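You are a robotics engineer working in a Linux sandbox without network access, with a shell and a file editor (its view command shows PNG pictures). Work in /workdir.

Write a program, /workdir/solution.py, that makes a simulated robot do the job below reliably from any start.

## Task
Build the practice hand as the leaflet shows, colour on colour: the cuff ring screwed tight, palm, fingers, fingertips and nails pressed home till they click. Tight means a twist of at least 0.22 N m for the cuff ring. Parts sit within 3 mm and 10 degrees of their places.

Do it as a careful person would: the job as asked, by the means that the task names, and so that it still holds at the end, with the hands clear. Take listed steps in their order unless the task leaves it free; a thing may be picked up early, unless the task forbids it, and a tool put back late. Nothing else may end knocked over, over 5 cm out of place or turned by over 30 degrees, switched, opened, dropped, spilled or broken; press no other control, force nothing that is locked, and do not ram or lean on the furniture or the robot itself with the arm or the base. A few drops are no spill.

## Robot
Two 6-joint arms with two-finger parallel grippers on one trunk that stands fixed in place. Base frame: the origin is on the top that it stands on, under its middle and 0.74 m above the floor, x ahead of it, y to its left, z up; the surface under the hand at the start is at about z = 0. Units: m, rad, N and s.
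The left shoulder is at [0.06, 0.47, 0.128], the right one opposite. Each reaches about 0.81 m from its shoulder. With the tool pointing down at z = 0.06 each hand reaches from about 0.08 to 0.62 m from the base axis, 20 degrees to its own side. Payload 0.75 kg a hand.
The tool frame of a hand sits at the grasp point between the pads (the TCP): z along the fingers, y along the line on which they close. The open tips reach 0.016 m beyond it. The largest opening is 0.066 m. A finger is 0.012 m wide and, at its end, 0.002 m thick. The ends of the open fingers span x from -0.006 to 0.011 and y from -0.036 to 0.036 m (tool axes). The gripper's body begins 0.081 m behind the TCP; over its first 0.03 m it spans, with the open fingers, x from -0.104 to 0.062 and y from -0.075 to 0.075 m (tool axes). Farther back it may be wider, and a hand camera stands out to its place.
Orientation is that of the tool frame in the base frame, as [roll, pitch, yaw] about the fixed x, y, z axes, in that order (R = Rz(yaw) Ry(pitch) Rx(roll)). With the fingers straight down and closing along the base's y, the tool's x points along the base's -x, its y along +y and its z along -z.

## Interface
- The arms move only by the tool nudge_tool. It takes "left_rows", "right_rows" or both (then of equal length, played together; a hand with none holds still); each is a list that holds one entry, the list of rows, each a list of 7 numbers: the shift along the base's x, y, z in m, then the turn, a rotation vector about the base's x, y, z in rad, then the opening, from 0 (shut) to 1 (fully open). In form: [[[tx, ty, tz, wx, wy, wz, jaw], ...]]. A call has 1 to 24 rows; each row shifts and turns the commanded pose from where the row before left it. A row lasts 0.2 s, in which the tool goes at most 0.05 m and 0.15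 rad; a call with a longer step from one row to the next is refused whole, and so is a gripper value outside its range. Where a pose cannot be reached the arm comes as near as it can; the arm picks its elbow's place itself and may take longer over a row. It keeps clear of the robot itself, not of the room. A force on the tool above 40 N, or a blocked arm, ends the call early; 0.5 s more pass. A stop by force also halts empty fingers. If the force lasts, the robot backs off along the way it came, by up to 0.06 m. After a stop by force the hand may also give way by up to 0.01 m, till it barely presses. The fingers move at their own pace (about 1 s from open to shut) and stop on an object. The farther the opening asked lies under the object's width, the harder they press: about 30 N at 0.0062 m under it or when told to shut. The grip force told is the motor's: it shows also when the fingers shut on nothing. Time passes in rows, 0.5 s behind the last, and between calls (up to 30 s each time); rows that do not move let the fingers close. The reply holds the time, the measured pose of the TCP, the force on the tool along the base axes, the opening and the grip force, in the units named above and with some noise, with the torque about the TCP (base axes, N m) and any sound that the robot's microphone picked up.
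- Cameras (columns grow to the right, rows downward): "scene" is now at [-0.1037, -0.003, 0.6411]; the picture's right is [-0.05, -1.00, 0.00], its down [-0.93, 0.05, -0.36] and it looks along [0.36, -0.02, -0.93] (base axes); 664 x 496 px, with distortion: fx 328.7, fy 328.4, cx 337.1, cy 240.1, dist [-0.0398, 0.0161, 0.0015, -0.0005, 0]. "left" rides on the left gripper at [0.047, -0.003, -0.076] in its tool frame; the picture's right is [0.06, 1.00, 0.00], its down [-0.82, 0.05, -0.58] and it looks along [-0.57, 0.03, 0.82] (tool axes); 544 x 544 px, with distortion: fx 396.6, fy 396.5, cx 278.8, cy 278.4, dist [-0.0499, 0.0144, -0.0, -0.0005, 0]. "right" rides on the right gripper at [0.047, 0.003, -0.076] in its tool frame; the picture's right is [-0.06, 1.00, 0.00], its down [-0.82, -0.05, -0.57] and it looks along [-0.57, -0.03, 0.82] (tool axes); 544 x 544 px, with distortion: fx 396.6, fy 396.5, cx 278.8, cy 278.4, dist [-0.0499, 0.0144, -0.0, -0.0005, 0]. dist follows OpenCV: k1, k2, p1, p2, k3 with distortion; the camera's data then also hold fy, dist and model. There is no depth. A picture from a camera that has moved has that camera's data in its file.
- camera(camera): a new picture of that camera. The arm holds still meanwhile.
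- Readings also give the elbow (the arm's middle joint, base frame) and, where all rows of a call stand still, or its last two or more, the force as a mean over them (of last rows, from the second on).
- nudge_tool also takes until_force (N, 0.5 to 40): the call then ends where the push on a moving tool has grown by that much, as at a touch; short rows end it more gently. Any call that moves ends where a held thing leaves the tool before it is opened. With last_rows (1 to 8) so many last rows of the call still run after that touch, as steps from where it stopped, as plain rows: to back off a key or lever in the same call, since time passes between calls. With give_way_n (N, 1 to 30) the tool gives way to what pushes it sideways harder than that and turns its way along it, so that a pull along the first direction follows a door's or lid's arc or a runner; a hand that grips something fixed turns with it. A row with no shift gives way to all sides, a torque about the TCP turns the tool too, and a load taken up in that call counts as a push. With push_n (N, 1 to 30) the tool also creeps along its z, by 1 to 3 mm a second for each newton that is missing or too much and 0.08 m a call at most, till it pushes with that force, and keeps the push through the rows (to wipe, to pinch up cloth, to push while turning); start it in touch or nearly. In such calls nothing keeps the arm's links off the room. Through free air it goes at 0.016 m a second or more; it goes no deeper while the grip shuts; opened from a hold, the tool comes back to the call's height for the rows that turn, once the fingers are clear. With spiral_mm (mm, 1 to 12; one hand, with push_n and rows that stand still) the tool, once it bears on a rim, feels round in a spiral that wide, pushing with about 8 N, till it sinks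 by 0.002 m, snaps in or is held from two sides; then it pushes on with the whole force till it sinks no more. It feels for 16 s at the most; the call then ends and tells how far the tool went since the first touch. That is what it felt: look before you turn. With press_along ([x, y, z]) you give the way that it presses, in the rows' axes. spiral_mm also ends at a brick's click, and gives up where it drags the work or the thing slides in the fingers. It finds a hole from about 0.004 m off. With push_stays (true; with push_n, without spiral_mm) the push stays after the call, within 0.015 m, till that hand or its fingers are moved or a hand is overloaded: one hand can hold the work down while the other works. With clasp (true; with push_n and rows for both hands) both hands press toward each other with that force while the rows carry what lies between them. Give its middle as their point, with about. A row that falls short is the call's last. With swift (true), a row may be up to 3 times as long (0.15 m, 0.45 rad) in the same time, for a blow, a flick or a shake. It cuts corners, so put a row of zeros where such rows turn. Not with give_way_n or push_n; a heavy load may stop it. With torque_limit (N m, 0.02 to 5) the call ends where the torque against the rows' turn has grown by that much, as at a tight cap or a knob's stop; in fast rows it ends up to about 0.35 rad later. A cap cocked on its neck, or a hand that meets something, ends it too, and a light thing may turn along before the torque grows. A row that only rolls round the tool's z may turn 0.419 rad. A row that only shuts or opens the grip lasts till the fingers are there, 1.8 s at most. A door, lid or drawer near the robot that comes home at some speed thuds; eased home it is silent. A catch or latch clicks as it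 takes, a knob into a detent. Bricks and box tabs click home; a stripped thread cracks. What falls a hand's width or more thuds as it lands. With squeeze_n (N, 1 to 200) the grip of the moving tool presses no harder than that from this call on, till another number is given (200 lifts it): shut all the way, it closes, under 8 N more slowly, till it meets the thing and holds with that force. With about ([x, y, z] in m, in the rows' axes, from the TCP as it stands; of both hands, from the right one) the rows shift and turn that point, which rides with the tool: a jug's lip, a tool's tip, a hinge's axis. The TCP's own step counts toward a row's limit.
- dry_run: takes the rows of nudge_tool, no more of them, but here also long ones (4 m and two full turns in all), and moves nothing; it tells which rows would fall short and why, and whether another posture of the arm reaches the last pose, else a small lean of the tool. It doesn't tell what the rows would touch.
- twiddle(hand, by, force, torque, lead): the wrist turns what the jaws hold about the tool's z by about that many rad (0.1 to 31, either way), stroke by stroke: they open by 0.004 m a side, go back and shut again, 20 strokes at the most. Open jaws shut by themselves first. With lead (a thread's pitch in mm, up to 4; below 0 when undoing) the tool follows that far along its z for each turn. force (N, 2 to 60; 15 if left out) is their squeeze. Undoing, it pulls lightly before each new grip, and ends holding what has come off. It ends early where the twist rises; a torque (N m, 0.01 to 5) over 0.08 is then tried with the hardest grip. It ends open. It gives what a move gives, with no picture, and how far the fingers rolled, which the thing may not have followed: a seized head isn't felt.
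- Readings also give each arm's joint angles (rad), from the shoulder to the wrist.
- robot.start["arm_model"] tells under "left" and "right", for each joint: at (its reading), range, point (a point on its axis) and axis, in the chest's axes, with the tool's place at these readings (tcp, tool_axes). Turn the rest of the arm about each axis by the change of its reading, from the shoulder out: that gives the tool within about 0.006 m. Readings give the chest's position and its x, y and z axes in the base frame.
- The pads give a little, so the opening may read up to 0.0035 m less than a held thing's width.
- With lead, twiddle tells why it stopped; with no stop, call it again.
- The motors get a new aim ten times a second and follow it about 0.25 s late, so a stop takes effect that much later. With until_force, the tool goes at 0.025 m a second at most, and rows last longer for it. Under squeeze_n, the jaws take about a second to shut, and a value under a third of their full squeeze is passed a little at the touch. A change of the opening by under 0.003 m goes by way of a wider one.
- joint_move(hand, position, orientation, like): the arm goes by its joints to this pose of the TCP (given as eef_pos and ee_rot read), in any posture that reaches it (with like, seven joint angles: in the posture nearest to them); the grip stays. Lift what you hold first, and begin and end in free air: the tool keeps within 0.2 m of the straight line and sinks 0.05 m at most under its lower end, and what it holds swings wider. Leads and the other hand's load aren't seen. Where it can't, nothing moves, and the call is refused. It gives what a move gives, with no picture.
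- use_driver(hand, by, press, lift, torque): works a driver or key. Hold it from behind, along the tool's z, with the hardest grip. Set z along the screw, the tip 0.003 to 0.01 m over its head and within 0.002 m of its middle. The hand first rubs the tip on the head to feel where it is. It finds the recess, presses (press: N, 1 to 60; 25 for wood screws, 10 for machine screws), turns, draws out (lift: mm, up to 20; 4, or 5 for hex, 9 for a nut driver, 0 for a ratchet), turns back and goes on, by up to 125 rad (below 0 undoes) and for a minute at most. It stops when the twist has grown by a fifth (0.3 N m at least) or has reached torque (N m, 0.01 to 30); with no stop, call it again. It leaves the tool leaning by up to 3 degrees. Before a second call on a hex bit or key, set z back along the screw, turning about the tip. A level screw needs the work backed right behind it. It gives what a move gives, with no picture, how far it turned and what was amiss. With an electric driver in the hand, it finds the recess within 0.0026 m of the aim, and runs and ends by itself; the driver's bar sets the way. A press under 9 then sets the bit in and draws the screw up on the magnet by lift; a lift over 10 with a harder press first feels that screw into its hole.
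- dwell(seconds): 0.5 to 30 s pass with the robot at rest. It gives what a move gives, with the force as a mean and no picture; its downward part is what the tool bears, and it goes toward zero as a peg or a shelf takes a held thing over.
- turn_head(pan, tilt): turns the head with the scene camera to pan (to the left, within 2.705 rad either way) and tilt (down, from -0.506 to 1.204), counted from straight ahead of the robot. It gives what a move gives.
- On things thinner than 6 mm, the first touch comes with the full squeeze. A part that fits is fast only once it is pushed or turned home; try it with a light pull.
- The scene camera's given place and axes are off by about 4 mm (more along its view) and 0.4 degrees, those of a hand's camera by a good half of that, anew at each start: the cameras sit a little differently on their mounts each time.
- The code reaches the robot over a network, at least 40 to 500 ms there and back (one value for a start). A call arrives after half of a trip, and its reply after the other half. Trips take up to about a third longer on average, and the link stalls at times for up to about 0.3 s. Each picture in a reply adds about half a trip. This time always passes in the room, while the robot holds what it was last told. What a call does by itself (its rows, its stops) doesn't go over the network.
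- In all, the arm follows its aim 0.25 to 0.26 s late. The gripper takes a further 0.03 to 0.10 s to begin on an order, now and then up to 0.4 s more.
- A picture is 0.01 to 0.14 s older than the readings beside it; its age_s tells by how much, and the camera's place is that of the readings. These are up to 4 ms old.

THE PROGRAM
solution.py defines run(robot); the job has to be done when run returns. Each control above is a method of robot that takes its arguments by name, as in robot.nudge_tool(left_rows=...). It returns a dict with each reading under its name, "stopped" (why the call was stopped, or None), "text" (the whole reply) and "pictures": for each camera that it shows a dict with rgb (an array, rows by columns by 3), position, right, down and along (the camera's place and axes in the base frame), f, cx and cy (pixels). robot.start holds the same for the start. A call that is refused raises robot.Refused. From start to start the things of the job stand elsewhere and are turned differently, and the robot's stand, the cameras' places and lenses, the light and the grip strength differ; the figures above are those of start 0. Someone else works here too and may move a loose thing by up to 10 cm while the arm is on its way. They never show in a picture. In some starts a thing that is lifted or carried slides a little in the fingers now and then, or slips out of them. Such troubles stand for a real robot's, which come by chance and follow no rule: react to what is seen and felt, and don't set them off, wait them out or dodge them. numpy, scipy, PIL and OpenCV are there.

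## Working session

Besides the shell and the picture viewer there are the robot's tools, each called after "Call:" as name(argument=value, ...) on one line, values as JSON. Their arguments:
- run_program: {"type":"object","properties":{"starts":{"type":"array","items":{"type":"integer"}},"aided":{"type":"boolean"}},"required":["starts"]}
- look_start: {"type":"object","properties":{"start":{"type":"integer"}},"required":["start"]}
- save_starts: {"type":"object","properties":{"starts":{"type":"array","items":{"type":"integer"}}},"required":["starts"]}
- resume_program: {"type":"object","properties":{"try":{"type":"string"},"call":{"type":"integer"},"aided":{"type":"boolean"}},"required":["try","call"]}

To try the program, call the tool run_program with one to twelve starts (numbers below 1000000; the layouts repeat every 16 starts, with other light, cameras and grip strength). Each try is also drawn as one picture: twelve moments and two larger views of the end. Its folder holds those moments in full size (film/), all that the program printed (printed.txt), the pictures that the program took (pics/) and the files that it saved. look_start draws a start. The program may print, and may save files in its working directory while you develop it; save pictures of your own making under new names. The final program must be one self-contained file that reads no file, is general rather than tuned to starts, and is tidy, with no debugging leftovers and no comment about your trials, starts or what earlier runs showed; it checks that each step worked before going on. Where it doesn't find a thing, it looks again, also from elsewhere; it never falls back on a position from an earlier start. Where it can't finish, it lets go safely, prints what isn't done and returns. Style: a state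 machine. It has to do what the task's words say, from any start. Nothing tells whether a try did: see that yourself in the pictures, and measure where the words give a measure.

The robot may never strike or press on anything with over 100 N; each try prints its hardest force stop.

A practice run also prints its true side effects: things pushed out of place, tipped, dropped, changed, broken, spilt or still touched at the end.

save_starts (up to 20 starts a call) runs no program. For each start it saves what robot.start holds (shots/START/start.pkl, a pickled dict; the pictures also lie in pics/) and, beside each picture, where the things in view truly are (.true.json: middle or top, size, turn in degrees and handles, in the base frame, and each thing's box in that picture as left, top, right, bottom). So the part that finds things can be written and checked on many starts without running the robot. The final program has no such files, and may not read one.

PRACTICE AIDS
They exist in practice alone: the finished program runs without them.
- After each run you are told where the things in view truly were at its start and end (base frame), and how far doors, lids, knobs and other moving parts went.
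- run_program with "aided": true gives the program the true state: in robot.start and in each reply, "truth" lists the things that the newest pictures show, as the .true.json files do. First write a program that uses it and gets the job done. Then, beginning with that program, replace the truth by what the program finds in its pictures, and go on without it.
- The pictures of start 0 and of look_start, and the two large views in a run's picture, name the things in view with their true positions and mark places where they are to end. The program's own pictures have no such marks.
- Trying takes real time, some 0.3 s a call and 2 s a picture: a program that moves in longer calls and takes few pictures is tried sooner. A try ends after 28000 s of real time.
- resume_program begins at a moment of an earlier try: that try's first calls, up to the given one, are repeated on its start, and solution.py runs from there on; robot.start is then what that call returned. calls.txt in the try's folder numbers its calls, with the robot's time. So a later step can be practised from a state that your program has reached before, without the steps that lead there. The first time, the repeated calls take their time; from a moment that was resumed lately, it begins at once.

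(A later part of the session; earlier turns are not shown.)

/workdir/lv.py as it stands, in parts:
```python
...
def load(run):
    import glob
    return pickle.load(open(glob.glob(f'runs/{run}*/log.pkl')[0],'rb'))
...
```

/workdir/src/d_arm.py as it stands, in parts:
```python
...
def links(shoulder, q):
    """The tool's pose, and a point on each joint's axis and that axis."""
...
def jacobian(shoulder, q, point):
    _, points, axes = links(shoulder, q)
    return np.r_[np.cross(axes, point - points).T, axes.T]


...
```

Call:
run_program(starts=[13,0,5,9], aided=true)

```text
start 13: the program ran to its end; ended at 405 s after 274 calls; force stops 0; side effects: none; picture: runs/030_start13/film.png
truly, at the start (base frame, m): practice hand base middle [0.224, 0.016, 0.019], turned 167.0 degrees; wrist piece middle [0.269, 0.457, 0.025], turned -34.0 degrees; cuff ring middle [-0.007, -0.17, 0.008], turned 152.0 degrees; palm piece middle [0.25, -0.321, 0.065], turned -169.0 degrees; red-banded finger middle [0.145, 0.13, 0.019], turned 134.0 degrees; red-banded fingertip middle [0.18, 0.247, 0.028], turned -180.0 degrees; red nail tip middle [0.173, -0.242, 0.03], turned -95.0 degrees; yellow-banded finger middle [0.186, 0.368, 0.035], turned 95.0 degrees; yellow-banded fingertip middle [0.001, 0.327, 0.02], turned 51.0 degrees; yellow nail tip middle [0.164, -0.338, 0.03], turned -95.0 degrees; green-banded finger middle [0.212, 0.303, 0.037], turned -73.0 degrees; green-banded fingertip middle [-0.006, 0.259, 0.022], turned -28.0 degrees; green nail tip middle [0.178, -0.195, 0.03], turned -95.0 degrees; blue-banded finger middle [0.065, 0.088, 0.026], turned -31.0 degrees; blue-banded fingertip middle [0.069, 0.037, 0.021], turned 76.0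 degrees; blue nail tip middle [0.182, -0.147, 0.03], turned -95.0 degrees
truly, at the end (base frame, m): practice hand base middle [0.224, 0.016, 0.019], turned 167.0 degrees; wrist piece middle [0.269, 0.457, 0.025], turned -34.0 degrees; cuff ring middle [-0.007, -0.17, 0.008], turned 152.0 degrees; palm piece middle [0.25, -0.321, 0.065], turned -169.0 degrees; red-banded finger middle [0.145, 0.13, 0.019], turned 134.0 degrees; red-banded fingertip middle [0.18, 0.247, 0.028], turned -180.0 degrees; red nail tip middle [0.173, -0.242, 0.03], turned -95.0 degrees; yellow-banded finger middle [0.186, 0.368, 0.035], turned 95.0 degrees; yellow-banded fingertip middle [0.001, 0.327, 0.02], turned 51.0 degrees; yellow nail tip middle [0.164, -0.338, 0.03], turned -95.0 degrees; green-banded finger middle [0.212, 0.303, 0.037], turned -73.0 degrees; green-banded fingertip middle [-0.006, 0.259, 0.022], turned -28.0 degrees; green nail tip middle [0.178, -0.195, 0.03], turned -95.0 degrees; blue-banded finger middle [0.065, 0.088, 0.026], turned -31.0 degrees; blue-banded fingertip middle [0.069, 0.037, 0.021], turned 76.0 degrees; blue nail tip middle [0.182, -0.147, 0.03], turned -95.0 degrees

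start 0: the program ran to its end; ended at 325 s after 274 calls; force stops 0; side effects: none; picture: runs/030_start0/film.png
truly, at the start (base frame, m): practice hand base middle [0.161, -0.006, 0.019], turned 76.0 degrees; wrist piece middle [0.105, 0.125, 0.025], turned 120.0 degrees; cuff ring middle [0.31, -0.044, 0.008], turned 93.0 degrees; palm piece middle [0.065, -0.289, 0.055], turned -166.0 degrees; red-banded finger middle [0.054, 0.218, 0.019], turned 170.0 degrees; red-banded fingertip middle [0.148, 0.193, 0.018], turned -58.0 degrees; red nail tip middle [0.229, -0.234, 0.03], turned -88.0 degrees; yellow-banded finger middle [0.263, 0.134, 0.035], turned 67.0 degrees; yellow-banded fingertip middle [0.199, 0.234, 0.03], turned -155.0 degrees; yellow nail tip middle [0.232, -0.33, 0.03], turned -88.0 degrees; green-banded finger middle [0.35, 0.019, 0.027], turned 103.0 degrees; green-banded fingertip middle [0.348, 0.207, 0.022], turned 138.0 degrees; green nail tip middle [0.228, -0.186, 0.03], turned -88.0 degrees; blue-banded finger middle [0.374, 0.389, 0.026], turned 104.0 degrees; blue-banded fingertip middle [0.351, 0.058, 0.021], turned 96.0 degrees; blue nail tip middle [0.226, -0.138, 0.03], turned -88.0 degrees
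truly, at the end (base frame, m): practice hand base middle [0.161, -0.006, 0.019], turned 76.0 degrees; wrist piece middle [0.105, 0.125, 0.025], turned 120.0 degrees; cuff ring middle [0.31, -0.044, 0.008], turned 93.0 degrees; palm piece middle [0.065, -0.289, 0.055], turned -166.0 degrees; red-banded finger middle [0.054, 0.218, 0.019], turned 170.0 degrees; red-banded fingertip middle [0.148, 0.193, 0.018], turned -58.0 degrees; red nail tip middle [0.229, -0.234, 0.03], turned -88.0 degrees; yellow-banded finger middle [0.263, 0.134, 0.035], turned 67.0 degrees; yellow-banded fingertip middle [0.199, 0.234, 0.03], turned -155.0 degrees; yellow nail tip middle [0.232, -0.33, 0.03], turned -88.0 degrees; green-banded finger middle [0.35, 0.019, 0.027], turned 103.0 degrees; green-banded fingertip middle [0.348, 0.207, 0.022], turned 138.0 degrees; green nail tip middle [0.228, -0.186, 0.03], turned -88.0 degrees; blue-banded finger middle [0.374, 0.389, 0.026], turned 104.0 degrees; blue-banded fingertip middle [0.351, 0.058, 0.021], turned 96.0 degrees; blue nail tip middle [0.226, -0.138, 0.03], turned -88.0 degrees

start 5: the program ran to its end; ended at 331 s after 274 calls; force stops 0; side effects: none; picture: runs/030_start5/film.png
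truly, at the start (base frame, m): practice hand base middle [0.136, 0.022, 0.019], turned 178.0 degrees; wrist piece middle [0.053, -0.121, 0.025], turned 52.0 degrees; cuff ring middle [0.026, -0.284, 0.008], turned -57.0 degrees; palm piece middle [0.336, -0.271, 0.055], turned -82.0 degrees; red-banded finger middle [0.108, 0.216, 0.019], turned -59.0 degrees; red-banded fingertip middle [0.286, -0.074, 0.018], turned -18.0 degrees; red nail tip middle [0.187, -0.235, 0.03], turned -90.0 degrees; yellow-banded finger middle [0.382, 0.058, 0.025], turned 143.0 degrees; yellow-banded fingertip middle [0.376, 0.213, 0.02], turned 166.0 degrees; yellow nail tip middle [0.187, -0.331, 0.03], turned -90.0 degrees; green-banded finger middle [0.179, 0.418, 0.027], turned -124.0 degrees; green-banded fingertip middle [0.257, 0.198, 0.032], turned -41.0 degrees; green nail tip middle [0.187, -0.187, 0.03], turned -90.0 degrees; blue-banded finger middle [0.127, -0.08, 0.026], turned -23.0 degrees; blue-banded fingertip middle [0.193, 0.151, 0.03], turned 141.0 degrees; blue nail tip middle [0.187, -0.139, 0.03], turned -90.0 degrees
truly, at the end (base frame, m): practice hand base middle [0.136, 0.022, 0.019], turned 178.0 degrees; wrist piece middle [0.053, -0.121, 0.025], turned 52.0 degrees; cuff ring middle [0.026, -0.284, 0.008], turned -57.0 degrees; palm piece middle [0.336, -0.271, 0.055], turned -82.0 degrees; red-banded finger middle [0.108, 0.216, 0.019], turned -59.0 degrees; red-banded fingertip middle [0.286, -0.074, 0.018], turned -18.0 degrees; red nail tip middle [0.187, -0.235, 0.03], turned -90.0 degrees; yellow-banded finger middle [0.382, 0.058, 0.025], turned 143.0 degrees; yellow-banded fingertip middle [0.376, 0.213, 0.02], turned 166.0 degrees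; yellow nail tip middle [0.187, -0.331, 0.03], turned -90.0 degrees; green-banded finger middle [0.179, 0.418, 0.027], turned -124.0 degrees; green-banded fingertip middle [0.257, 0.198, 0.032], turned -41.0 degrees; green nail tip middle [0.187, -0.187, 0.03], turned -90.0 degrees; blue-banded finger middle [0.127, -0.08, 0.026], turned -23.0 degrees; blue-banded fingertip middle [0.193, 0.151, 0.03], turned 141.0 degrees; blue nail tip middle [0.187, -0.139, 0.03], turned -90.0 degrees

start 9: the program ran to its end; ended at 331 s after 274 calls; force stops 0; side effects: none; picture: runs/030_start9/film.png
truly, at the start (base frame, m): practice hand base middle [0.195, -0.003, 0.019], turned 180.0 degrees; wrist piece middle [0.34, -0.045, 0.025], turned -81.0 degrees; cuff ring middle [0.091, -0.22, 0.008], turned -178.0 degrees; palm piece middle [0.321, -0.241, 0.055], turned 39.0 degrees; red-banded finger middle [0.358, 0.074, 0.019], turned 80.0 degrees; red-banded fingertip middle [0.437, 0.331, 0.018], turned -159.0 degrees; red nail tip middle [0.203, -0.23, 0.03], turned -81.0 degrees; yellow-banded finger middle [0.325, 0.234, 0.025], turned -90.0 degrees; yellow-banded fingertip middle [0.335, 0.392, 0.02], turned -135.0 degrees; yellow nail tip middle [0.217, -0.325, 0.03], turned -81.0 degrees; green-banded finger middle [0.003, 0.111, 0.027], turned -86.0 degrees; green-banded fingertip middle [0.153, 0.129, 0.022], turned -80.0 degrees; green nail tip middle [0.196, -0.183, 0.03], turned -81.0 degrees; blue-banded finger middle [0.127, 0.288, 0.026], turned 88.0 degrees; blue-banded fingertip middle [0.215, 0.357, 0.03], turned 145.0 degrees; blue nail tip middle [0.189, -0.135, 0.03], turned -81.0 degrees
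truly, at the end (base frame, m): practice hand base middle [0.195, -0.003, 0.019], turned 180.0 degrees; wrist piece middle [0.34, -0.045, 0.025], turned -81.0 degrees; cuff ring middle [0.091, -0.22, 0.008], turned -178.0 degrees; palm piece middle [0.321, -0.241, 0.055], turned 39.0 degrees; red-banded finger middle [0.358, 0.074, 0.019], turned 80.0 degrees; red-banded fingertip middle [0.437, 0.331, 0.018], turned -159.0 degrees; red nail tip middle [0.203, -0.23, 0.03], turned -81.0 degrees; yellow-banded finger middle [0.325, 0.234, 0.025], turned -90.0 degrees; yellow-banded fingertip middle [0.335, 0.392, 0.02], turned -135.0 degrees; yellow nail tip middle [0.217, -0.325, 0.03], turned -81.0 degrees; green-banded finger middle [0.003, 0.111, 0.027], turned -86.0 degrees; green-banded fingertip middle [0.153, 0.129, 0.022], turned -80.0 degrees; green nail tip middle [0.196, -0.183, 0.03], turned -81.0 degrees; blue-banded finger middle [0.127, 0.288, 0.026], turned 88.0 degrees; blue-banded fingertip middle [0.215, 0.357, 0.03], turned 145.0 degrees; blue nail tip middle [0.189, -0.135, 0.03], turned -81.0 degrees
```

```bash
cd /workdir; cat > t.py <<'EOF'
from dev import *
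for s in (13,0,5,9):
    R=pickle.load(open(f'runs/030_start{s}/moves.pkl','rb'))
    for side in ('left','right'):
        X=[r for r in R if r[0]==side]
        q0,a0,a1,q1=(np.array([r[i] for r in X])/DEG for i in (3,4,5,6)); tag=np.array([r[2] for r in X]); k=np.array([r[1] for r in X])
        d=np.sign(a1-a0); lag=a1-q1
        out=[]
        for t in ('far','big','small'):
            m=tag==t
            b=[];sl=[];rs=[]
            for j in range(6):
                A=np.c_[np.ones(m.sum()),d[m,j]]; c=np.linalg.lstsq(A,lag[m,j],rcond=None)[0]; b.append(c[0]); sl.append(c[1]); rs.append((lag[m,j]-A@c).std())
            print(s,side[0],t,'sag',np.array(b),'slack',np.array(sl),'res',np.array(rs))
R=pickle.load(open(f'runs/030_start13/moves.pkl','rb'))
for r in R[1:31]: print(r[1],r[2].ljust(5),(r[6]/DEG)[1:3].round(),'dq',(r[6]-r[3])/DEG,'lag',(r[5]-r[6])/DEG)
EOF
python3 t.py
```

```text
13 l far sag [ 0.07 -0.79 -0.82 -0.09  0.08  0.05] slack [0.27 0.61 0.72 0.28 0.24 0.33] res [0.15 0.3  0.27 0.16 0.14 0.19]
13 l big sag [-0.01 -0.87 -0.76  0.07  0.08  0.  ] slack [0.25 0.74 0.43 0.24 0.12 0.3 ] res [0.18 0.34 0.28 0.16 0.22 0.19]
13 l small sag [-0.01 -0.89 -0.75  0.05  0.1  -0.01] slack [0.29 0.69 0.39 0.19 0.11 0.27] res [0.14 0.33 0.26 0.18 0.21 0.16]
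13 r far sag [-0.04 -0.94 -0.3   0.   -0.28 -0.15] slack [0.23 0.46 0.49 0.23 0.12 0.51] res [0.1  0.17 0.3  0.18 0.38 0.17]
13 r big sag [-0.03 -0.92 -0.43 -0.01 -0.22 -0.08] slack [0.24 0.64 0.48 0.2  0.25 0.34] res [0.14 0.25 0.3  0.21 0.33 0.19]
13 r small sag [-0.03 -0.93 -0.44  0.05 -0.2  -0.13] slack [0.26 0.58 0.41 0.13 0.18 0.25] res [0.12 0.26 0.27 0.21 0.28 0.17]
0 l far sag [-0.04 -0.86 -0.69 -0.04  0.06 -0.06] slack [0.26 0.52 0.67 0.25 0.25 0.48] res [0.13 0.38 0.34 0.09 0.19 0.19]
0 l big sag [ 0.01 -0.87 -0.74 -0.05  0.11  0.04] slack [0.22 0.63 0.53 0.18 0.15 0.3 ] res [0.17 0.38 0.37 0.2  0.23 0.22]
0 l small sag [-0.02 -0.87 -0.79 -0.03  0.13 -0.01] slack [0.27 0.58 0.49 0.16 0.11 0.27] res [0.13 0.32 0.34 0.18 0.23 0.21]
0 r far sag [-0.08 -0.77 -0.59  0.04 -0.08 -0.08] slack [0.36 0.52 0.55 0.28 0.13 0.52] res [0.11 0.28 0.36 0.15 0.42 0.2 ]
0 r big sag [-0.   -0.93 -0.44  0.02 -0.2  -0.02] slack [0.27 0.59 0.37 0.19 0.14 0.35] res [0.13 0.27 0.26 0.15 0.3  0.16]
0 r small sag [-0.04 -0.93 -0.44  0.08 -0.18 -0.1 ] slack [0.35 0.58 0.31 0.15 0.1  0.33] res [0.11 0.25 0.23 0.19 0.27 0.2 ]
5 l far sag [-0.12 -0.79 -0.88  0.05  0.17 -0.14] slack [0.26 0.55 0.73 0.29 0.29 0.37] res [0.15 0.28 0.31 0.17 0.25 0.17]
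5 l big sag [ 0.   -0.88 -0.8  -0.01  0.14  0.02] slack [0.23 0.63 0.42 0.24 0.14 0.31] res [0.11 0.3  0.31 0.18 0.22 0.15]
5 l small sag [-0.04 -0.93 -0.69  0.04  0.07 -0.02] slack [0.32 0.63 0.39 0.16 0.13 0.27] res [0.1  0.31 0.28 0.18 0.21 0.17]
5 r far sag [-0.07 -0.96 -0.42  0.07 -0.2  -0.09] slack [0.24 0.6  0.48 0.2  0.03 0.44] res [0.13 0.28 0.36 0.18 0.29 0.21]
5 r big sag [-0.03 -0.95 -0.45  0.06 -0.14 -0.1 ] slack [0.22 0.68 0.5  0.2  0.21 0.34] res [0.11 0.22 0.32 0.21 0.36 0.22]
5 r small sag [-0.03 -0.96 -0.47  0.06 -0.11 -0.1 ] slack [0.28 0.66 0.42 0.13 0.18 0.26] res [0.1  0.23 0.27 0.17 0.3  0.18]
9 l far sag [-0.07 -0.83 -0.75 -0.03  0.11  0.01] slack [0.32 0.51 0.69 0.3  0.27 0.41] res [0.1  0.32 0.38 0.17 0.24 0.11]
9 l big sag [-0.03 -0.93 -0.65 -0.01  0.07 -0.03] slack [0.31 0.7  0.44 0.19 0.12 0.37] res [0.1  0.34 0.27 0.2  0.24 0.13]
9 l small sag [-0.03 -0.93 -0.68  0.03  0.08 -0.04] slack [0.38 0.62 0.4  0.16 0.11 0.32] res [0.09 0.32 0.23 0.19 0.21 0.16]
9 r far sag [-0.02 -0.88 -0.52  0.02 -0.12 -0.03] slack [0.26 0.5  0.51 0.24 0.07 0.52] res [0.13 0.26 0.31 0.16 0.22 0.2 ]
9 r big sag [ 0.01 -0.91 -0.55  0.04 -0.08 -0.05] slack [0.26 0.65 0.49 0.19 0.14 0.47] res [0.13 0.23 0.26 0.18 0.25 0.21]
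9 r small sag [ 0.01 -0.92 -0.52  0.03 -0.12 -0.04] slack [0.35 0.62 0.45 0.16 0.14 0.42] res [0.11 0.23 0.22 0.2  0.24 0.21]
1 big   [-23. 120.] dq [ 2.17 -2.59 -1.48  2.34 -2.23 -2.34] lag [ 0.41 -0.94 -0.99  0.25 -0.35 -0.14]
1 small [-23. 120.] dq [ 0.45 -0.34 -0.32  0.37 -0.41 -0.37] lag [ 0.26 -0.9  -0.97  0.18 -0.25 -0.06]
1 small [-23. 120.] dq [ 0.19 -0.27 -0.34  0.12 -0.19 -0.1 ] lag [ 0.37 -0.93 -0.94  0.36 -0.36 -0.27]
1 small [-24. 119.] dq [ 0.01 -0.37 -0.12  0.67 -0.62 -0.68] lag [ 0.66 -0.85 -1.12 -0.01 -0.04  0.12]
1 big   [-22. 121.] dq [-1.39  1.53  1.74 -2.53  2.27  2.56] lag [-0.45  0.12 -0.36  0.02  0.19  0.06]
1 small [-22. 121.] dq [-0.51  0.34  0.29 -0.09  0.31  0.07] lag [-0.24  0.08 -0.35 -0.19  0.18  0.29]
1 small [-21. 122.] dq [-0.17  0.63  0.13 -0.43  0.59  0.36] lag [-0.37 -0.25 -0.17 -0.06 -0.11  0.22]
1 small [-21. 122.] dq [-0.18  0.2   0.25 -0.52  0.06  0.47] lag [-0.49 -0.15 -0.13  0.16  0.14  0.05]
1 rest  [-21. 122.] dq [-0.03  0.01  0.08 -0.07  0.01  0.11] lag [-0.46 -0.16 -0.2   0.24  0.13 -0.05]
2 far   [36. 46.] dq [-14.08  56.89 -75.72   8.32  33.71 -76.12] lag [-0.15 -0.14 -1.77  0.31  0.52 -0.17]
2 big   [36. 47.] dq [ 2.27 -0.28  0.5  -2.11 -1.71  1.88] lag [ 0.08 -2.37  0.23 -0.08 -0.28  0.45]
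2 small [35. 48.] dq [-0.01 -0.7   0.84 -0.17 -0.92  0.39] lag [ 0.38 -1.97 -0.31 -0.21  0.34  0.37]
2 small [35. 48.] dq [ 0.47 -0.1   0.27 -0.48  0.11  0.57] lag [ 0.22 -2.17 -0.29 -0.03 -0.06  0.1 ]
2 small [35. 48.] dq [ 0.28 -0.06 -0.02 -0.38 -0.06  0.22] lag [ 0.24 -2.41  0.03  0.05 -0.31  0.18]
2 big   [35. 46.] dq [-2.07  0.52 -1.48  2.14  1.98 -2.  ] lag [-0.19 -0.43 -0.99  0.4   0.21 -0.32]
2 small [36. 46.] dq [-0.09  0.31 -0.5   0.24  0.44 -0.23] lag [-0.4  -0.44 -0.79  0.46  0.07 -0.39]
2 small [36. 46.] dq [-0.27  0.22 -0.17  0.46  0.23 -0.57] lag [-0.42 -0.36 -0.92  0.31  0.14 -0.12]
2 small [37. 45.] dq [-0.46  0.78 -0.91  0.42  0.81 -0.06] lag [-0.26 -0.85 -0.31  0.19 -0.37 -0.36]
2 rest  [37. 45.] dq [-0.01  0.03 -0.08  0.    0.05  0.01] lag [-0.25 -0.88 -0.23  0.18 -0.41 -0.37]
3 far   [ -3. 101.] dq [-22.16 -40.13  56.03  10.57 -28.54  32.03] lag [-0.07 -1.34  0.14  0.11 -0.44  0.39]
3 big   [ -2. 104.] dq [-2.33  1.35  2.8  -2.33  1.98 -1.98] lag [-0.24 -0.19 -0.16 -0.05  0.09 -0.13]
3 small [ -2. 104.] dq [-0.35  0.25  0.41 -0.12  0.15 -0.34] lag [-0.2  -0.14 -0.27 -0.23  0.24 -0.08]
3 small [ -1. 104.] dq [-0.16  0.38  0.22 -0.59  0.45 -0.03] lag [-0.34 -0.22 -0.19  0.06  0.09 -0.35]
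3 small [ -1. 105.] dq [-0.28  0.05  0.48 -0.2   0.03 -0.26] lag [-0.35  0.03 -0.37 -0.04  0.36 -0.39]
3 big   [ -3. 103.] dq [ 1.82 -1.17 -1.6   2.24 -2.17  1.64] lag [ 0.33 -1.3  -1.27  0.22  0.03  0.47]
3 small [ -3. 103.] dq [ 0.49 -0.22 -0.48 -0.03 -0.28  0.44] lag [ 0.14 -1.38 -1.09  0.54  0.01  0.33]
3 small [ -3. 102.] dq [ 0.22 -0.38 -0.38  0.49 -0.34  0.49] lag [ 0.23 -1.3  -1.01  0.36  0.06  0.14]
3 small [ -3. 102.] dq [ 0.21 -0.31 -0.26  0.48 -0.13  0.22] lag [ 0.31 -1.29 -1.05  0.17 -0.12  0.22]
3 rest  [ -4. 102.] dq [ 0.07 -0.17 -0.02 -0.01 -0.18  0.03] lag [ 0.24 -1.12 -1.03  0.18  0.06  0.19]
4 far   [29. 63.] dq [ 48.08  33.   -38.68 -50.19  18.94 173.66] lag [ 0.61 -0.15 -1.14 -0.54  0.16  0.51]
```

```bash
cd /workdir; cat > t.py <<'EOF'
from dev import *
from scipy.optimize import least_squares
R=[(s,)+r for s in (13,0,5,9) for r in pickle.load(open(f'runs/030_start{s}/moves.pkl','rb')) if r[2] not in('rest',)]
q0,a0,a1,q1=(np.array([r[i] for r in R]) for i in (4,5,6,7)); tag=np.array([r[3] for r in R]); d=np.sign(a1-a0); lag=(a1-q1)/DEG
grp=np.array([r[0]*2+(r[1]=='left') for r in R])
T,P,A=links(np.zeros(3),q1)
def arm(point,first=0,last=6):
    x=np.cross(A,point[:,None]-P)[...,2]; x[:,last:]=0; return x
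E=arm(P[:,2],last=2); W=arm(P[:,3],last=3); H=arm(T[:,:3,3]); Hx=arm(T[:,:3,3]+.1*T[:,:3,0])-H; Hz=arm(T[:,:3,3]+.1*T[:,:3,2])-H
ok=(tag!='far')
for j in range(6):
    F=np.c_[E[:,j],W[:,j],H[:,j],Hx[:,j],Hz[:,j]]; use=[[],[0,1,2],[1,2],[2,3],[2,3],[3]][j]; F=F[:,use]
    def model(p): g=F@p[2:]; return g+d[:,j]*(p[0]+p[1]*np.abs(g))
    f=least_squares(lambda p:(model(p)-lag[:,j])[ok],np.r_[.2,.3,np.ones(len(use))]); res=lag[:,j]-model(f.x)
    print(j,f.x,'res',res[ok].std().round(3),'far',res[~ok].std().round(3),(res*d[:,j])[~ok].mean().round(2),'big',(res*d[:,j])[tag=='big'].mean().round(2),'grp sag',np.array([res[ok&(grp==g)].mean() for g in np.unique(grp)]),'grp slack',np.array([(res*d[:,j])[ok&(grp==g)].mean() for g in np.unique(grp)]))
    print('   autocorr',[np.corrcoef(res[:-k],res[k:])[0,1].round(2) for k in (1,2,3)], 'between starts',np.corrcoef(res[grp==27][:117],res[grp==1][:117])[0,1].round(2))
    best=[]
    for g in np.unique(grp)[:4]:
        m=ok&(grp==g); per=np.arange(.2,6,.001); x=q1[m,j]/DEG
        pw=np.abs(np.exp(2j*np.pi*x[None]/per[:,None])@res[m])/m.sum()*2; best.append((per[pw.argmax()].round(3),pw.max().round(2)))
    print('   period',best)
EOF
python3 t.py
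```

```text
0 [0.3 0.3] res 0.13 far 0.146 -0.02 big -0.05 grp sag [-0.03 -0.01 -0.03 -0.03  0.01 -0.03 -0.03 -0.01] grp slack [ 0.03 -0.04 -0.03 -0.    0.03  0.07 -0.04 -0.01]
   autocorr [np.float64(0.28), np.float64(0.26), np.float64(0.11)] between starts 0.33
   period [(np.float64(4.977), np.float64(0.06)), (np.float64(0.208), np.float64(0.07)), (np.float64(0.33), np.float64(0.05)), (np.float64(0.626), np.float64(0.05))]
1 [0.09 0.59 0.66 1.57 0.43] res 0.171 far 0.235 0.02 big 0.03 grp sag [-0.03  0.07 -0.05  0.01 -0.02  0.   -0.03  0.05] grp slack [-0.03 -0.05  0.05 -0.01  0.01 -0.   -0.02  0.06]
   autocorr [np.float64(0.4), np.float64(0.26), np.float64(0.2)] between starts -0.04
   period [(np.float64(0.366), np.float64(0.09)), (np.float64(5.396), np.float64(0.14)), (np.float64(4.78), np.float64(0.08)), (np.float64(5.999), np.float64(0.1))]
2 [ 1.34 -1.54  1.9   0.12] res 0.311 far 0.428 0.17 big 0.04 grp sag [ 0.16 -0.18  0.14 -0.12  0.07 -0.08  0.16 -0.15] grp slack [-0.09  0.08  0.02 -0.02  0.04 -0.01  0.01 -0.02]
   autocorr [np.float64(0.6), np.float64(0.48), np.float64(0.4)] between starts 0.43
   period [(np.float64(1.925), np.float64(0.15)), (np.float64(2.067), np.float64(0.2)), (np.float64(0.386), np.float64(0.17)), (np.float64(0.298), np.float64(0.15))]
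3 [ 0.12  0.43  2.12 -0.17] res 0.155 far 0.144 0.02 big 0.04 grp sag [ 0.05 -0.07  0.05 -0.01  0.01 -0.02  0.02  0.02] grp slack [ 0.01 -0.01 -0.01 -0.    0.01 -0.01 -0.01  0.02]
   autocorr [np.float64(0.15), np.float64(0.17), np.float64(0.09)] between starts 0.16
   period [(np.float64(2.866), np.float64(0.08)), (np.float64(0.542), np.float64(0.09)), (np.float64(0.242), np.float64(0.07)), (np.float64(0.521), np.float64(0.07))]
4 [ 0.13  0.06 -0.19 -2.01] res 0.262 far 0.306 -0.01 big 0.02 grp sag [-0.14  0.17 -0.07  0.14 -0.06  0.13 -0.16  0.14] grp slack [-0.03 -0.02  0.05 -0.01 -0.   -0.02  0.06 -0.03]
   autocorr [np.float64(0.55), np.float64(0.46), np.float64(0.43)] between starts 0.28
   period [(np.float64(0.477), np.float64(0.11)), (np.float64(2.108), np.float64(0.15)), (np.float64(0.415), np.float64(0.13)), (np.float64(1.849), np.float64(0.12))]
5 [ 0.31  0.65 -2.46] res 0.2 far 0.241 0.13 big 0.04 grp sag [-0.07  0.   -0.1  -0.01 -0.04 -0.04 -0.11 -0.01] grp slack [ 0.02 -0.04 -0.03 -0.03  0.12  0.02 -0.04 -0.03]
   autocorr [np.float64(0.32), np.float64(0.18), np.float64(0.1)] between starts 0.26
   period [(np.float64(2.466), np.float64(0.1)), (np.float64(1.849), np.float64(0.14)), (np.float64(2.12), np.float64(0.11)), (np.float64(5.359), np.float64(0.1))]
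```

```bash
cd /workdir; cat >> t.py <<'EOF'
print()
side=np.array([r[1][0] for r in R]); k=np.array([r[2] for r in R])
for s in 'lr':
    for kk in range(1,14):
        m=ok&(side==s)&(k==kk); up=np.array([lag[m&(d[:,j]>0),j].mean() for j in range(6)]); dn=np.array([lag[m&(d[:,j]<0),j].mean() for j in range(6)])
        print(s,kk,(q1[m].mean(0)/DEG).round().astype(int),'sag',(up+dn)/2,'slack',(up-dn)/2,'H',H[m].mean(0)[2:5],'Hx',Hx[m].mean(0)[2:].round(2))
EOF
python3 t.py | tail -26
```

```text
l 1 [-45 -22 121   7  68 -31] sag [-0.01 -0.48 -0.59  0.05 -0.08 -0.03] slack [0.36 0.38 0.46 0.08 0.12 0.17] H [-0.34  0.02 -0.05] Hx [ 0.08 -0.05  0.08 -0.  ]
l 2 [ -58   35   47   12  102 -104] sag [ 0.   -1.18 -0.68  0.06  0.07  0.02] slack [0.28 0.77 0.38 0.23 0.1  0.34] H [-0.28  0.04  0.01] Hx [-0.03 -0.09 -0.02  0.  ]
l 3 [-84  -2 103  22  77 -74] sag [ 0.02 -0.7  -0.62  0.13  0.03  0.04] slack [0.26 0.54 0.38 0.2  0.17 0.19] H [-0.31  0.07 -0.  ] Hx [ 0.03 -0.09  0.02  0.01]
l 4 [-35  32  64 -25  93 100] sag [ 0.01 -1.14 -0.53 -0.17  0.05 -0.04] slack [0.26 0.85 0.38 0.22 0.01 0.35] H [-0.27 -0.08  0.03] Hx [-0.01  0.09 -0.02 -0.01]
l 5 [-48  10  98 -32  73  93] sag [-0.1  -0.87 -0.7  -0.21  0.11 -0.11] slack [0.28 0.61 0.42 0.2  0.02 0.31] H [-0.29 -0.1   0.01] Hx [ 0.01  0.08 -0.   -0.  ]
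l 6 [ -72   19   79   26  104 -124] sag [-0.04 -0.95 -0.68  0.12  0.22  0.06] slack [0.37 0.65 0.5  0.22 0.15 0.34] H [-0.22  0.08  0.07] Hx [-0.05 -0.07 -0.05  0.01]
l 7 [-56  20  81   2  52  -9] sag [-0.08 -1.06 -0.8   0.03  0.03 -0.07] slack [0.3  0.73 0.51 0.08 0.15 0.32] H [-0.38  0.01 -0.09] Hx [ 0.09 -0.01  0.09 -0.  ]
l 8 [-86 -19 115   6  77 -24] sag [-0.02 -0.36 -0.74  0.02  0.02 -0.05] slack [0.34 0.33 0.41 0.13 0.21 0.29] H [-0.32  0.02 -0.02] Hx [ 0.09 -0.04  0.09  0.01]
l 9 [-74  29  61  22  69 -49] sag [-0.01 -1.06 -1.    0.1   0.14  0.04] slack [0.27 0.72 0.31 0.2  0.17 0.26] H [-0.37  0.07 -0.06] Hx [ 0.06 -0.06  0.06  0.  ]
l 10 [-70  36  43  27 100 -87] sag [ 0.01 -0.95 -1.13  0.21  0.31  0.06] slack [0.28 0.74 0.26 0.17 0.03 0.31] H [-0.29  0.09 -0.01] Hx [-0.   -0.09  0.   -0.  ]
l 11 [-62  33  51   7  92 -63] sag [ 0.03 -1.12 -0.85 -0.02  0.17  0.05] slack [0.26 0.83 0.55 0.19 0.2  0.25] H [-0.31  0.02 -0.01] Hx [ 0.04 -0.09  0.05 -0.  ]
l 12 [-52  11  88 -12 108 151] sag [ 0.01 -0.92 -0.48 -0.09  0.15 -0.03] slack [0.39 0.59 0.51 0.22 0.14 0.3 ] H [-0.21 -0.04  0.09] Hx [-0.08  0.04 -0.08 -0.  ]
l 13 [-82  11  77  -4  84  30] sag [-0.08 -0.92 -0.68 -0.03  0.04 -0.11] slack [0.27 0.57 0.51 0.16 0.07 0.34] H [-0.33 -0.01 -0.03] Hx [0.09 0.05 0.09 0.  ]
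r 1 [ 60   8  85  -6  99 158] sag [ 0.04 -0.84 -0.62 -0.05  0.14  0.01] slack [0.33 0.62 0.48 0.17 0.17 0.38] H [-0.26 -0.02  0.04] Hx [-0.09  0.04 -0.09  0.  ]
r 2 [ 68   7  97  16  65 -46] sag [ 0.03 -0.88 -0.62  0.1  -0.1  -0.  ] slack [0.27 0.59 0.47 0.09 0.1  0.36] H [-0.33  0.05 -0.03] Hx [ 0.07 -0.06  0.07  0.01]
r 3 [ 52  24  59  -7 114 159] sag [ 0.02 -0.97 -0.69 -0.11  0.2   0.01] slack [0.3  0.63 0.41 0.16 0.08 0.35] H [-0.24 -0.02  0.06] Hx [-0.09  0.03 -0.09  0.  ]
r 4 [ 69 -12 116  17  60 -43] sag [-0.11 -0.68 -0.55  0.24 -0.11 -0.13] slack [0.36 0.46 0.4  0.21 0.09 0.38] H [-0.35  0.05 -0.05] Hx [ 0.07 -0.05  0.07  0.  ]
r 5 [ 75   2  96 -15  63  31] sag [-0.   -0.85 -0.63 -0.13 -0.06 -0.08] slack [0.31 0.52 0.45 0.14 0.15 0.34] H [-0.36 -0.05 -0.06] Hx [ 0.08  0.04  0.08 -0.01]
r 6 [65 23 72 -5 91 86] sag [ 0.03 -1.09 -0.56 -0.07  0.08  0.06] slack [0.29 0.76 0.29 0.13 0.22 0.33] H [-0.28 -0.02  0.02] Hx [ 0.01  0.1   0.01 -0.01]
r 7 [  56   19   72    2   92 -126] sag [-0.07 -1.06 -0.53  0.05  0.05 -0.06] slack [0.33 0.63 0.38 0.17 0.26 0.36] H [-0.29  0.01  0.01] Hx [-0.06 -0.08 -0.06  0.  ]
r 8 [55 20 70  1 87 85] sag [-0.03 -1.1  -0.3  -0.06 -0.28 -0.08] slack [0.3  0.77 0.26 0.09 0.22 0.37] H [-0.31  0.   -0.01] Hx [0.01 0.1  0.01 0.01]
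r 9 [ 70  13  85  28  74 -75] sag [-0.03 -0.95 -0.36  0.35 -0.26 -0.22] slack [0.24 0.56 0.31 0.24 0.25 0.21] H [-0.33  0.09 -0.02] Hx [ 0.03 -0.08  0.02  0.  ]
r 10 [ 62  26  60   3  95 -28] sag [-0.02 -1.23 -0.13  0.05 -0.45 -0.11] slack [0.25 0.72 0.42 0.17 0.12 0.33] H [-0.29  0.01  0.  ] Hx [ 0.09 -0.05  0.09  0.01]
r 11 [ 51  -8 118   6  51 -16] sag [-0.12 -0.53 -0.43  0.17 -0.43 -0.24] slack [0.29 0.45 0.47 0.12 0.07 0.31] H [-0.35  0.01 -0.07] Hx [ 0.09 -0.02  0.09 -0.  ]
r 12 [81 17 79 -3 65 16] sag [-0.03 -1.12 -0.27  0.02 -0.49 -0.18] slack [0.32 0.69 0.47 0.13 0.14 0.3 ] H [-0.36 -0.01 -0.06] Hx [0.09 0.03 0.09 0.  ]
r 13 [43  9 83 -2 88 65] sag [ 0.01 -0.84 -0.39  0.03 -0.29 -0.05] slack [0.25 0.67 0.56 0.21 0.2  0.26] H [-0.3  -0.01 -0.  ] Hx [ 0.04  0.09  0.04 -0.  ]
```

```bash
cd /workdir; cat > t.py <<'EOF'
from dev import *
from scipy.optimize import least_squares
R=[(s,)+r for s in (13,0,5,9) for r in pickle.load(open(f'runs/030_start{s}/moves.pkl','rb')) if r[2] not in('rest',)]
q0,a0,a1,q1=(np.array([r[i] for r in R]) for i in (4,5,6,7)); tag=np.array([r[3] for r in R]); d=np.sign(a1-a0); lag=(a1-q1)/DEG
side=np.array([r[1][0] for r in R]); k=np.array([r[2] for r in R]); st=np.array([r[0] for r in R])
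T,P,A=links(np.zeros(3),q1)
def lever(point): return np.cross(A,point[:,None]-P)[...,2]
W=lever(P[:,3]); H=lever(T[:,:3,3]); E=lever(P[:,2])
ok=(tag!='far'); early=ok&(k<8)
def model(p):
    L=lever(P[:,3]+p[0]*T[:,:3,2]); g=L*np.r_[0,p[1:5],0]
    return g+d*(p[5:11]+p[11]*np.abs(g))
f=least_squares(lambda p:(model(p)-lag)[early].ravel(),np.r_[.1,2,2,2,2,[.2]*6,.5]); print(f.x); res=lag-model(f.x); print(res[early].std(0))
J=np.array([jacobian(np.zeros(3),q,t[:3,3]) for q,t in zip(q1,T)]); C=np.einsum('nij,nj->ni',J,res*DEG)*U
for s in 'lr':
    for kk in range(1,14):
        m=ok&(side==s)&(k==kk); print(s,kk,C[m].mean(0).round(1),'|',np.array([C[m&(st==x)].mean(0)[[0,1,2]] for x in (13,0)]).ravel().round(1),(q1[m].mean(0)/DEG).round().astype(int))
print(C[ok&(k<8)].std(0))
EOF
python3 t.py
```

```text
[ 0.03  2.23  2.12 12.05  8.77  0.31  0.04  0.02  0.1   0.08  0.32  0.64]
[0.13 0.16 0.22 0.15 0.19 0.2 ]
l 1 [-0.1  0.1 -0.7  0.1  0.1  0. ] | [ 0.1  0.2 -0.5 -0.1  0.2 -0.5] [-45 -22 121   7  68 -31]
l 2 [-0.1 -0.   0.5 -0.   0.  -0. ] | [-0.5  0.3  1.   0.6 -0.3 -0.2] [ -58   35   47   12  102 -104]
l 3 [ 0.   0.1 -0.5  0.1  0.  -0. ] | [-0.2  0.1 -0.1  0.4  0.2 -1.2] [-84  -2 103  22  77 -74]
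l 4 [-0.2  0.3 -0.2  0.1  0.1  0.1] | [ 1.   1.  -2.2 -0.8 -0.1  0.2] [-35  32  64 -25  93 100]
l 5 [-0.6 -0.5  0.4  0.   0.1 -0. ] | [-0.2 -0.6 -0.5 -0.9 -0.5  1.3] [-48  10  98 -32  73  93]
l 6 [-0.5 -0.2  0.2  0.   0.1 -0. ] | [-0.3 -0.3  0.4 -0.7 -0.5 -0.4] [ -72   19   79   26  104 -124]
l 7 [-0.5 -0.4  0.9 -0.   0.  -0. ] | [-1.1 -0.4  1.  -0.4 -0.7  0.8] [-56  20  81   2  52  -9]
l 8 [-0.2 -0.5 -0.5  0.2  0.   0. ] | [-0.1 -0.6 -0.6 -0.4 -0.9 -0.9] [-86 -19 115   6  77 -24]
l 9 [-0.1 -0.4  1.1 -0.   0.   0.1] | [ 0.6 -0.5  1.  -0.3 -0.4  1. ] [-74  29  61  22  69 -49]
l 10 [ 0.1 -0.2  0.9 -0.   0.   0.1] | [ 0.3 -0.1  1.3 -0.2 -0.5  1.3] [-70  36  43  27 100 -87]
l 11 [ 0.   0.1  0.9 -0.   0.1 -0. ] | [0.4 0.1 1.7 0.1 0.1 1. ] [-62  33  51   7  92 -63]
l 12 [-0.3  0.4 -0.1  0.1  0.   0. ] | [ 0.1  0.3  0.2 -0.2  0.5 -0.2] [-52  11  88 -12 108 151]
l 13 [-0.6  0.1  0.   0.1  0.   0. ] | [-0.5 -0.   0.1 -0.7  0.   0.1] [-82  11  77  -4  84  30]
r 1 [-0.3 -0.  -0.2 -0.1  0.   0. ] | [-0.3 -0.  -0.3 -0.   0.2  0.3] [ 60   8  85  -6  99 158]
r 2 [-0.1  0.2 -0.   0.  -0.   0. ] | [-0.1 -0.1  0.  -0.3  0.2 -0.7] [ 68   7  97  16  65 -46]
r 3 [-0.1 -0.   0.  -0.1  0.  -0. ] | [ 0.2  0.1  0.3 -0.3 -0.1 -0.4] [ 52  24  59  -7 114 159]
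r 4 [ 0.2 -0.3 -0.3  0.   0.1 -0. ] | [ 0.4 -0.1 -0.3  0.5 -0.3 -0.6] [ 69 -12 116  17  60 -43]
r 5 [ 0.  -0.3 -0.1 -0.1 -0.   0.1] | [ 0.   0.2 -0.5  0.3 -0.6 -0.1] [ 75   2  96 -15  63  31]
r 6 [-0.3 -0.3  0.1 -0.1 -0.  -0. ] | [-0.2  0.  -0.2 -0.4 -0.2 -0. ] [65 23 72 -5 91 86]
r 7 [ 0.  -0.7 -0.1 -0.   0.1 -0. ] | [ 0.3 -1.   0.   0.1 -0.5 -0.8] [  56   19   72    2   92 -126]
r 8 [ 0.2 -0.6 -1.2 -0.1 -0.1  0. ] | [ 0.1 -0.8 -1.4  0.5 -0.6 -1.2] [55 20 70  1 87 85]
r 9 [-0.2 -0.1 -1.2  0.1  0.1  0. ] | [-0.2  0.2 -1.6 -0.2 -0.1 -0.7] [ 70  13  85  28  74 -75]
r 10 [ 0.  -0.1 -1.3  0.1 -0.   0.1] | [ 0.6 -0.3 -1.5  0.3  0.  -1.3] [ 62  26  60   3  95 -28]
r 11 [ 0.5 -0.2 -1.8  0.   0.   0. ] | [ 0.4 -0.3 -2.1  0.5  0.1 -2.3] [ 51  -8 118   6  51 -16]
r 12 [ 0.1 -0.3 -1.   0.1 -0.   0.2] | [-0.4 -0.7 -1.4  0.1 -0.7 -0.9] [81 17 79 -3 65 16]
r 13 [-0.   0.3 -1.7  0.   0.   0.1] | [ 0.4  0.2 -2.2 -0.3  0.2 -1.7] [43  9 83 -2 88 65]
[0.72 0.71 0.98 0.17 0.16 0.15]
```

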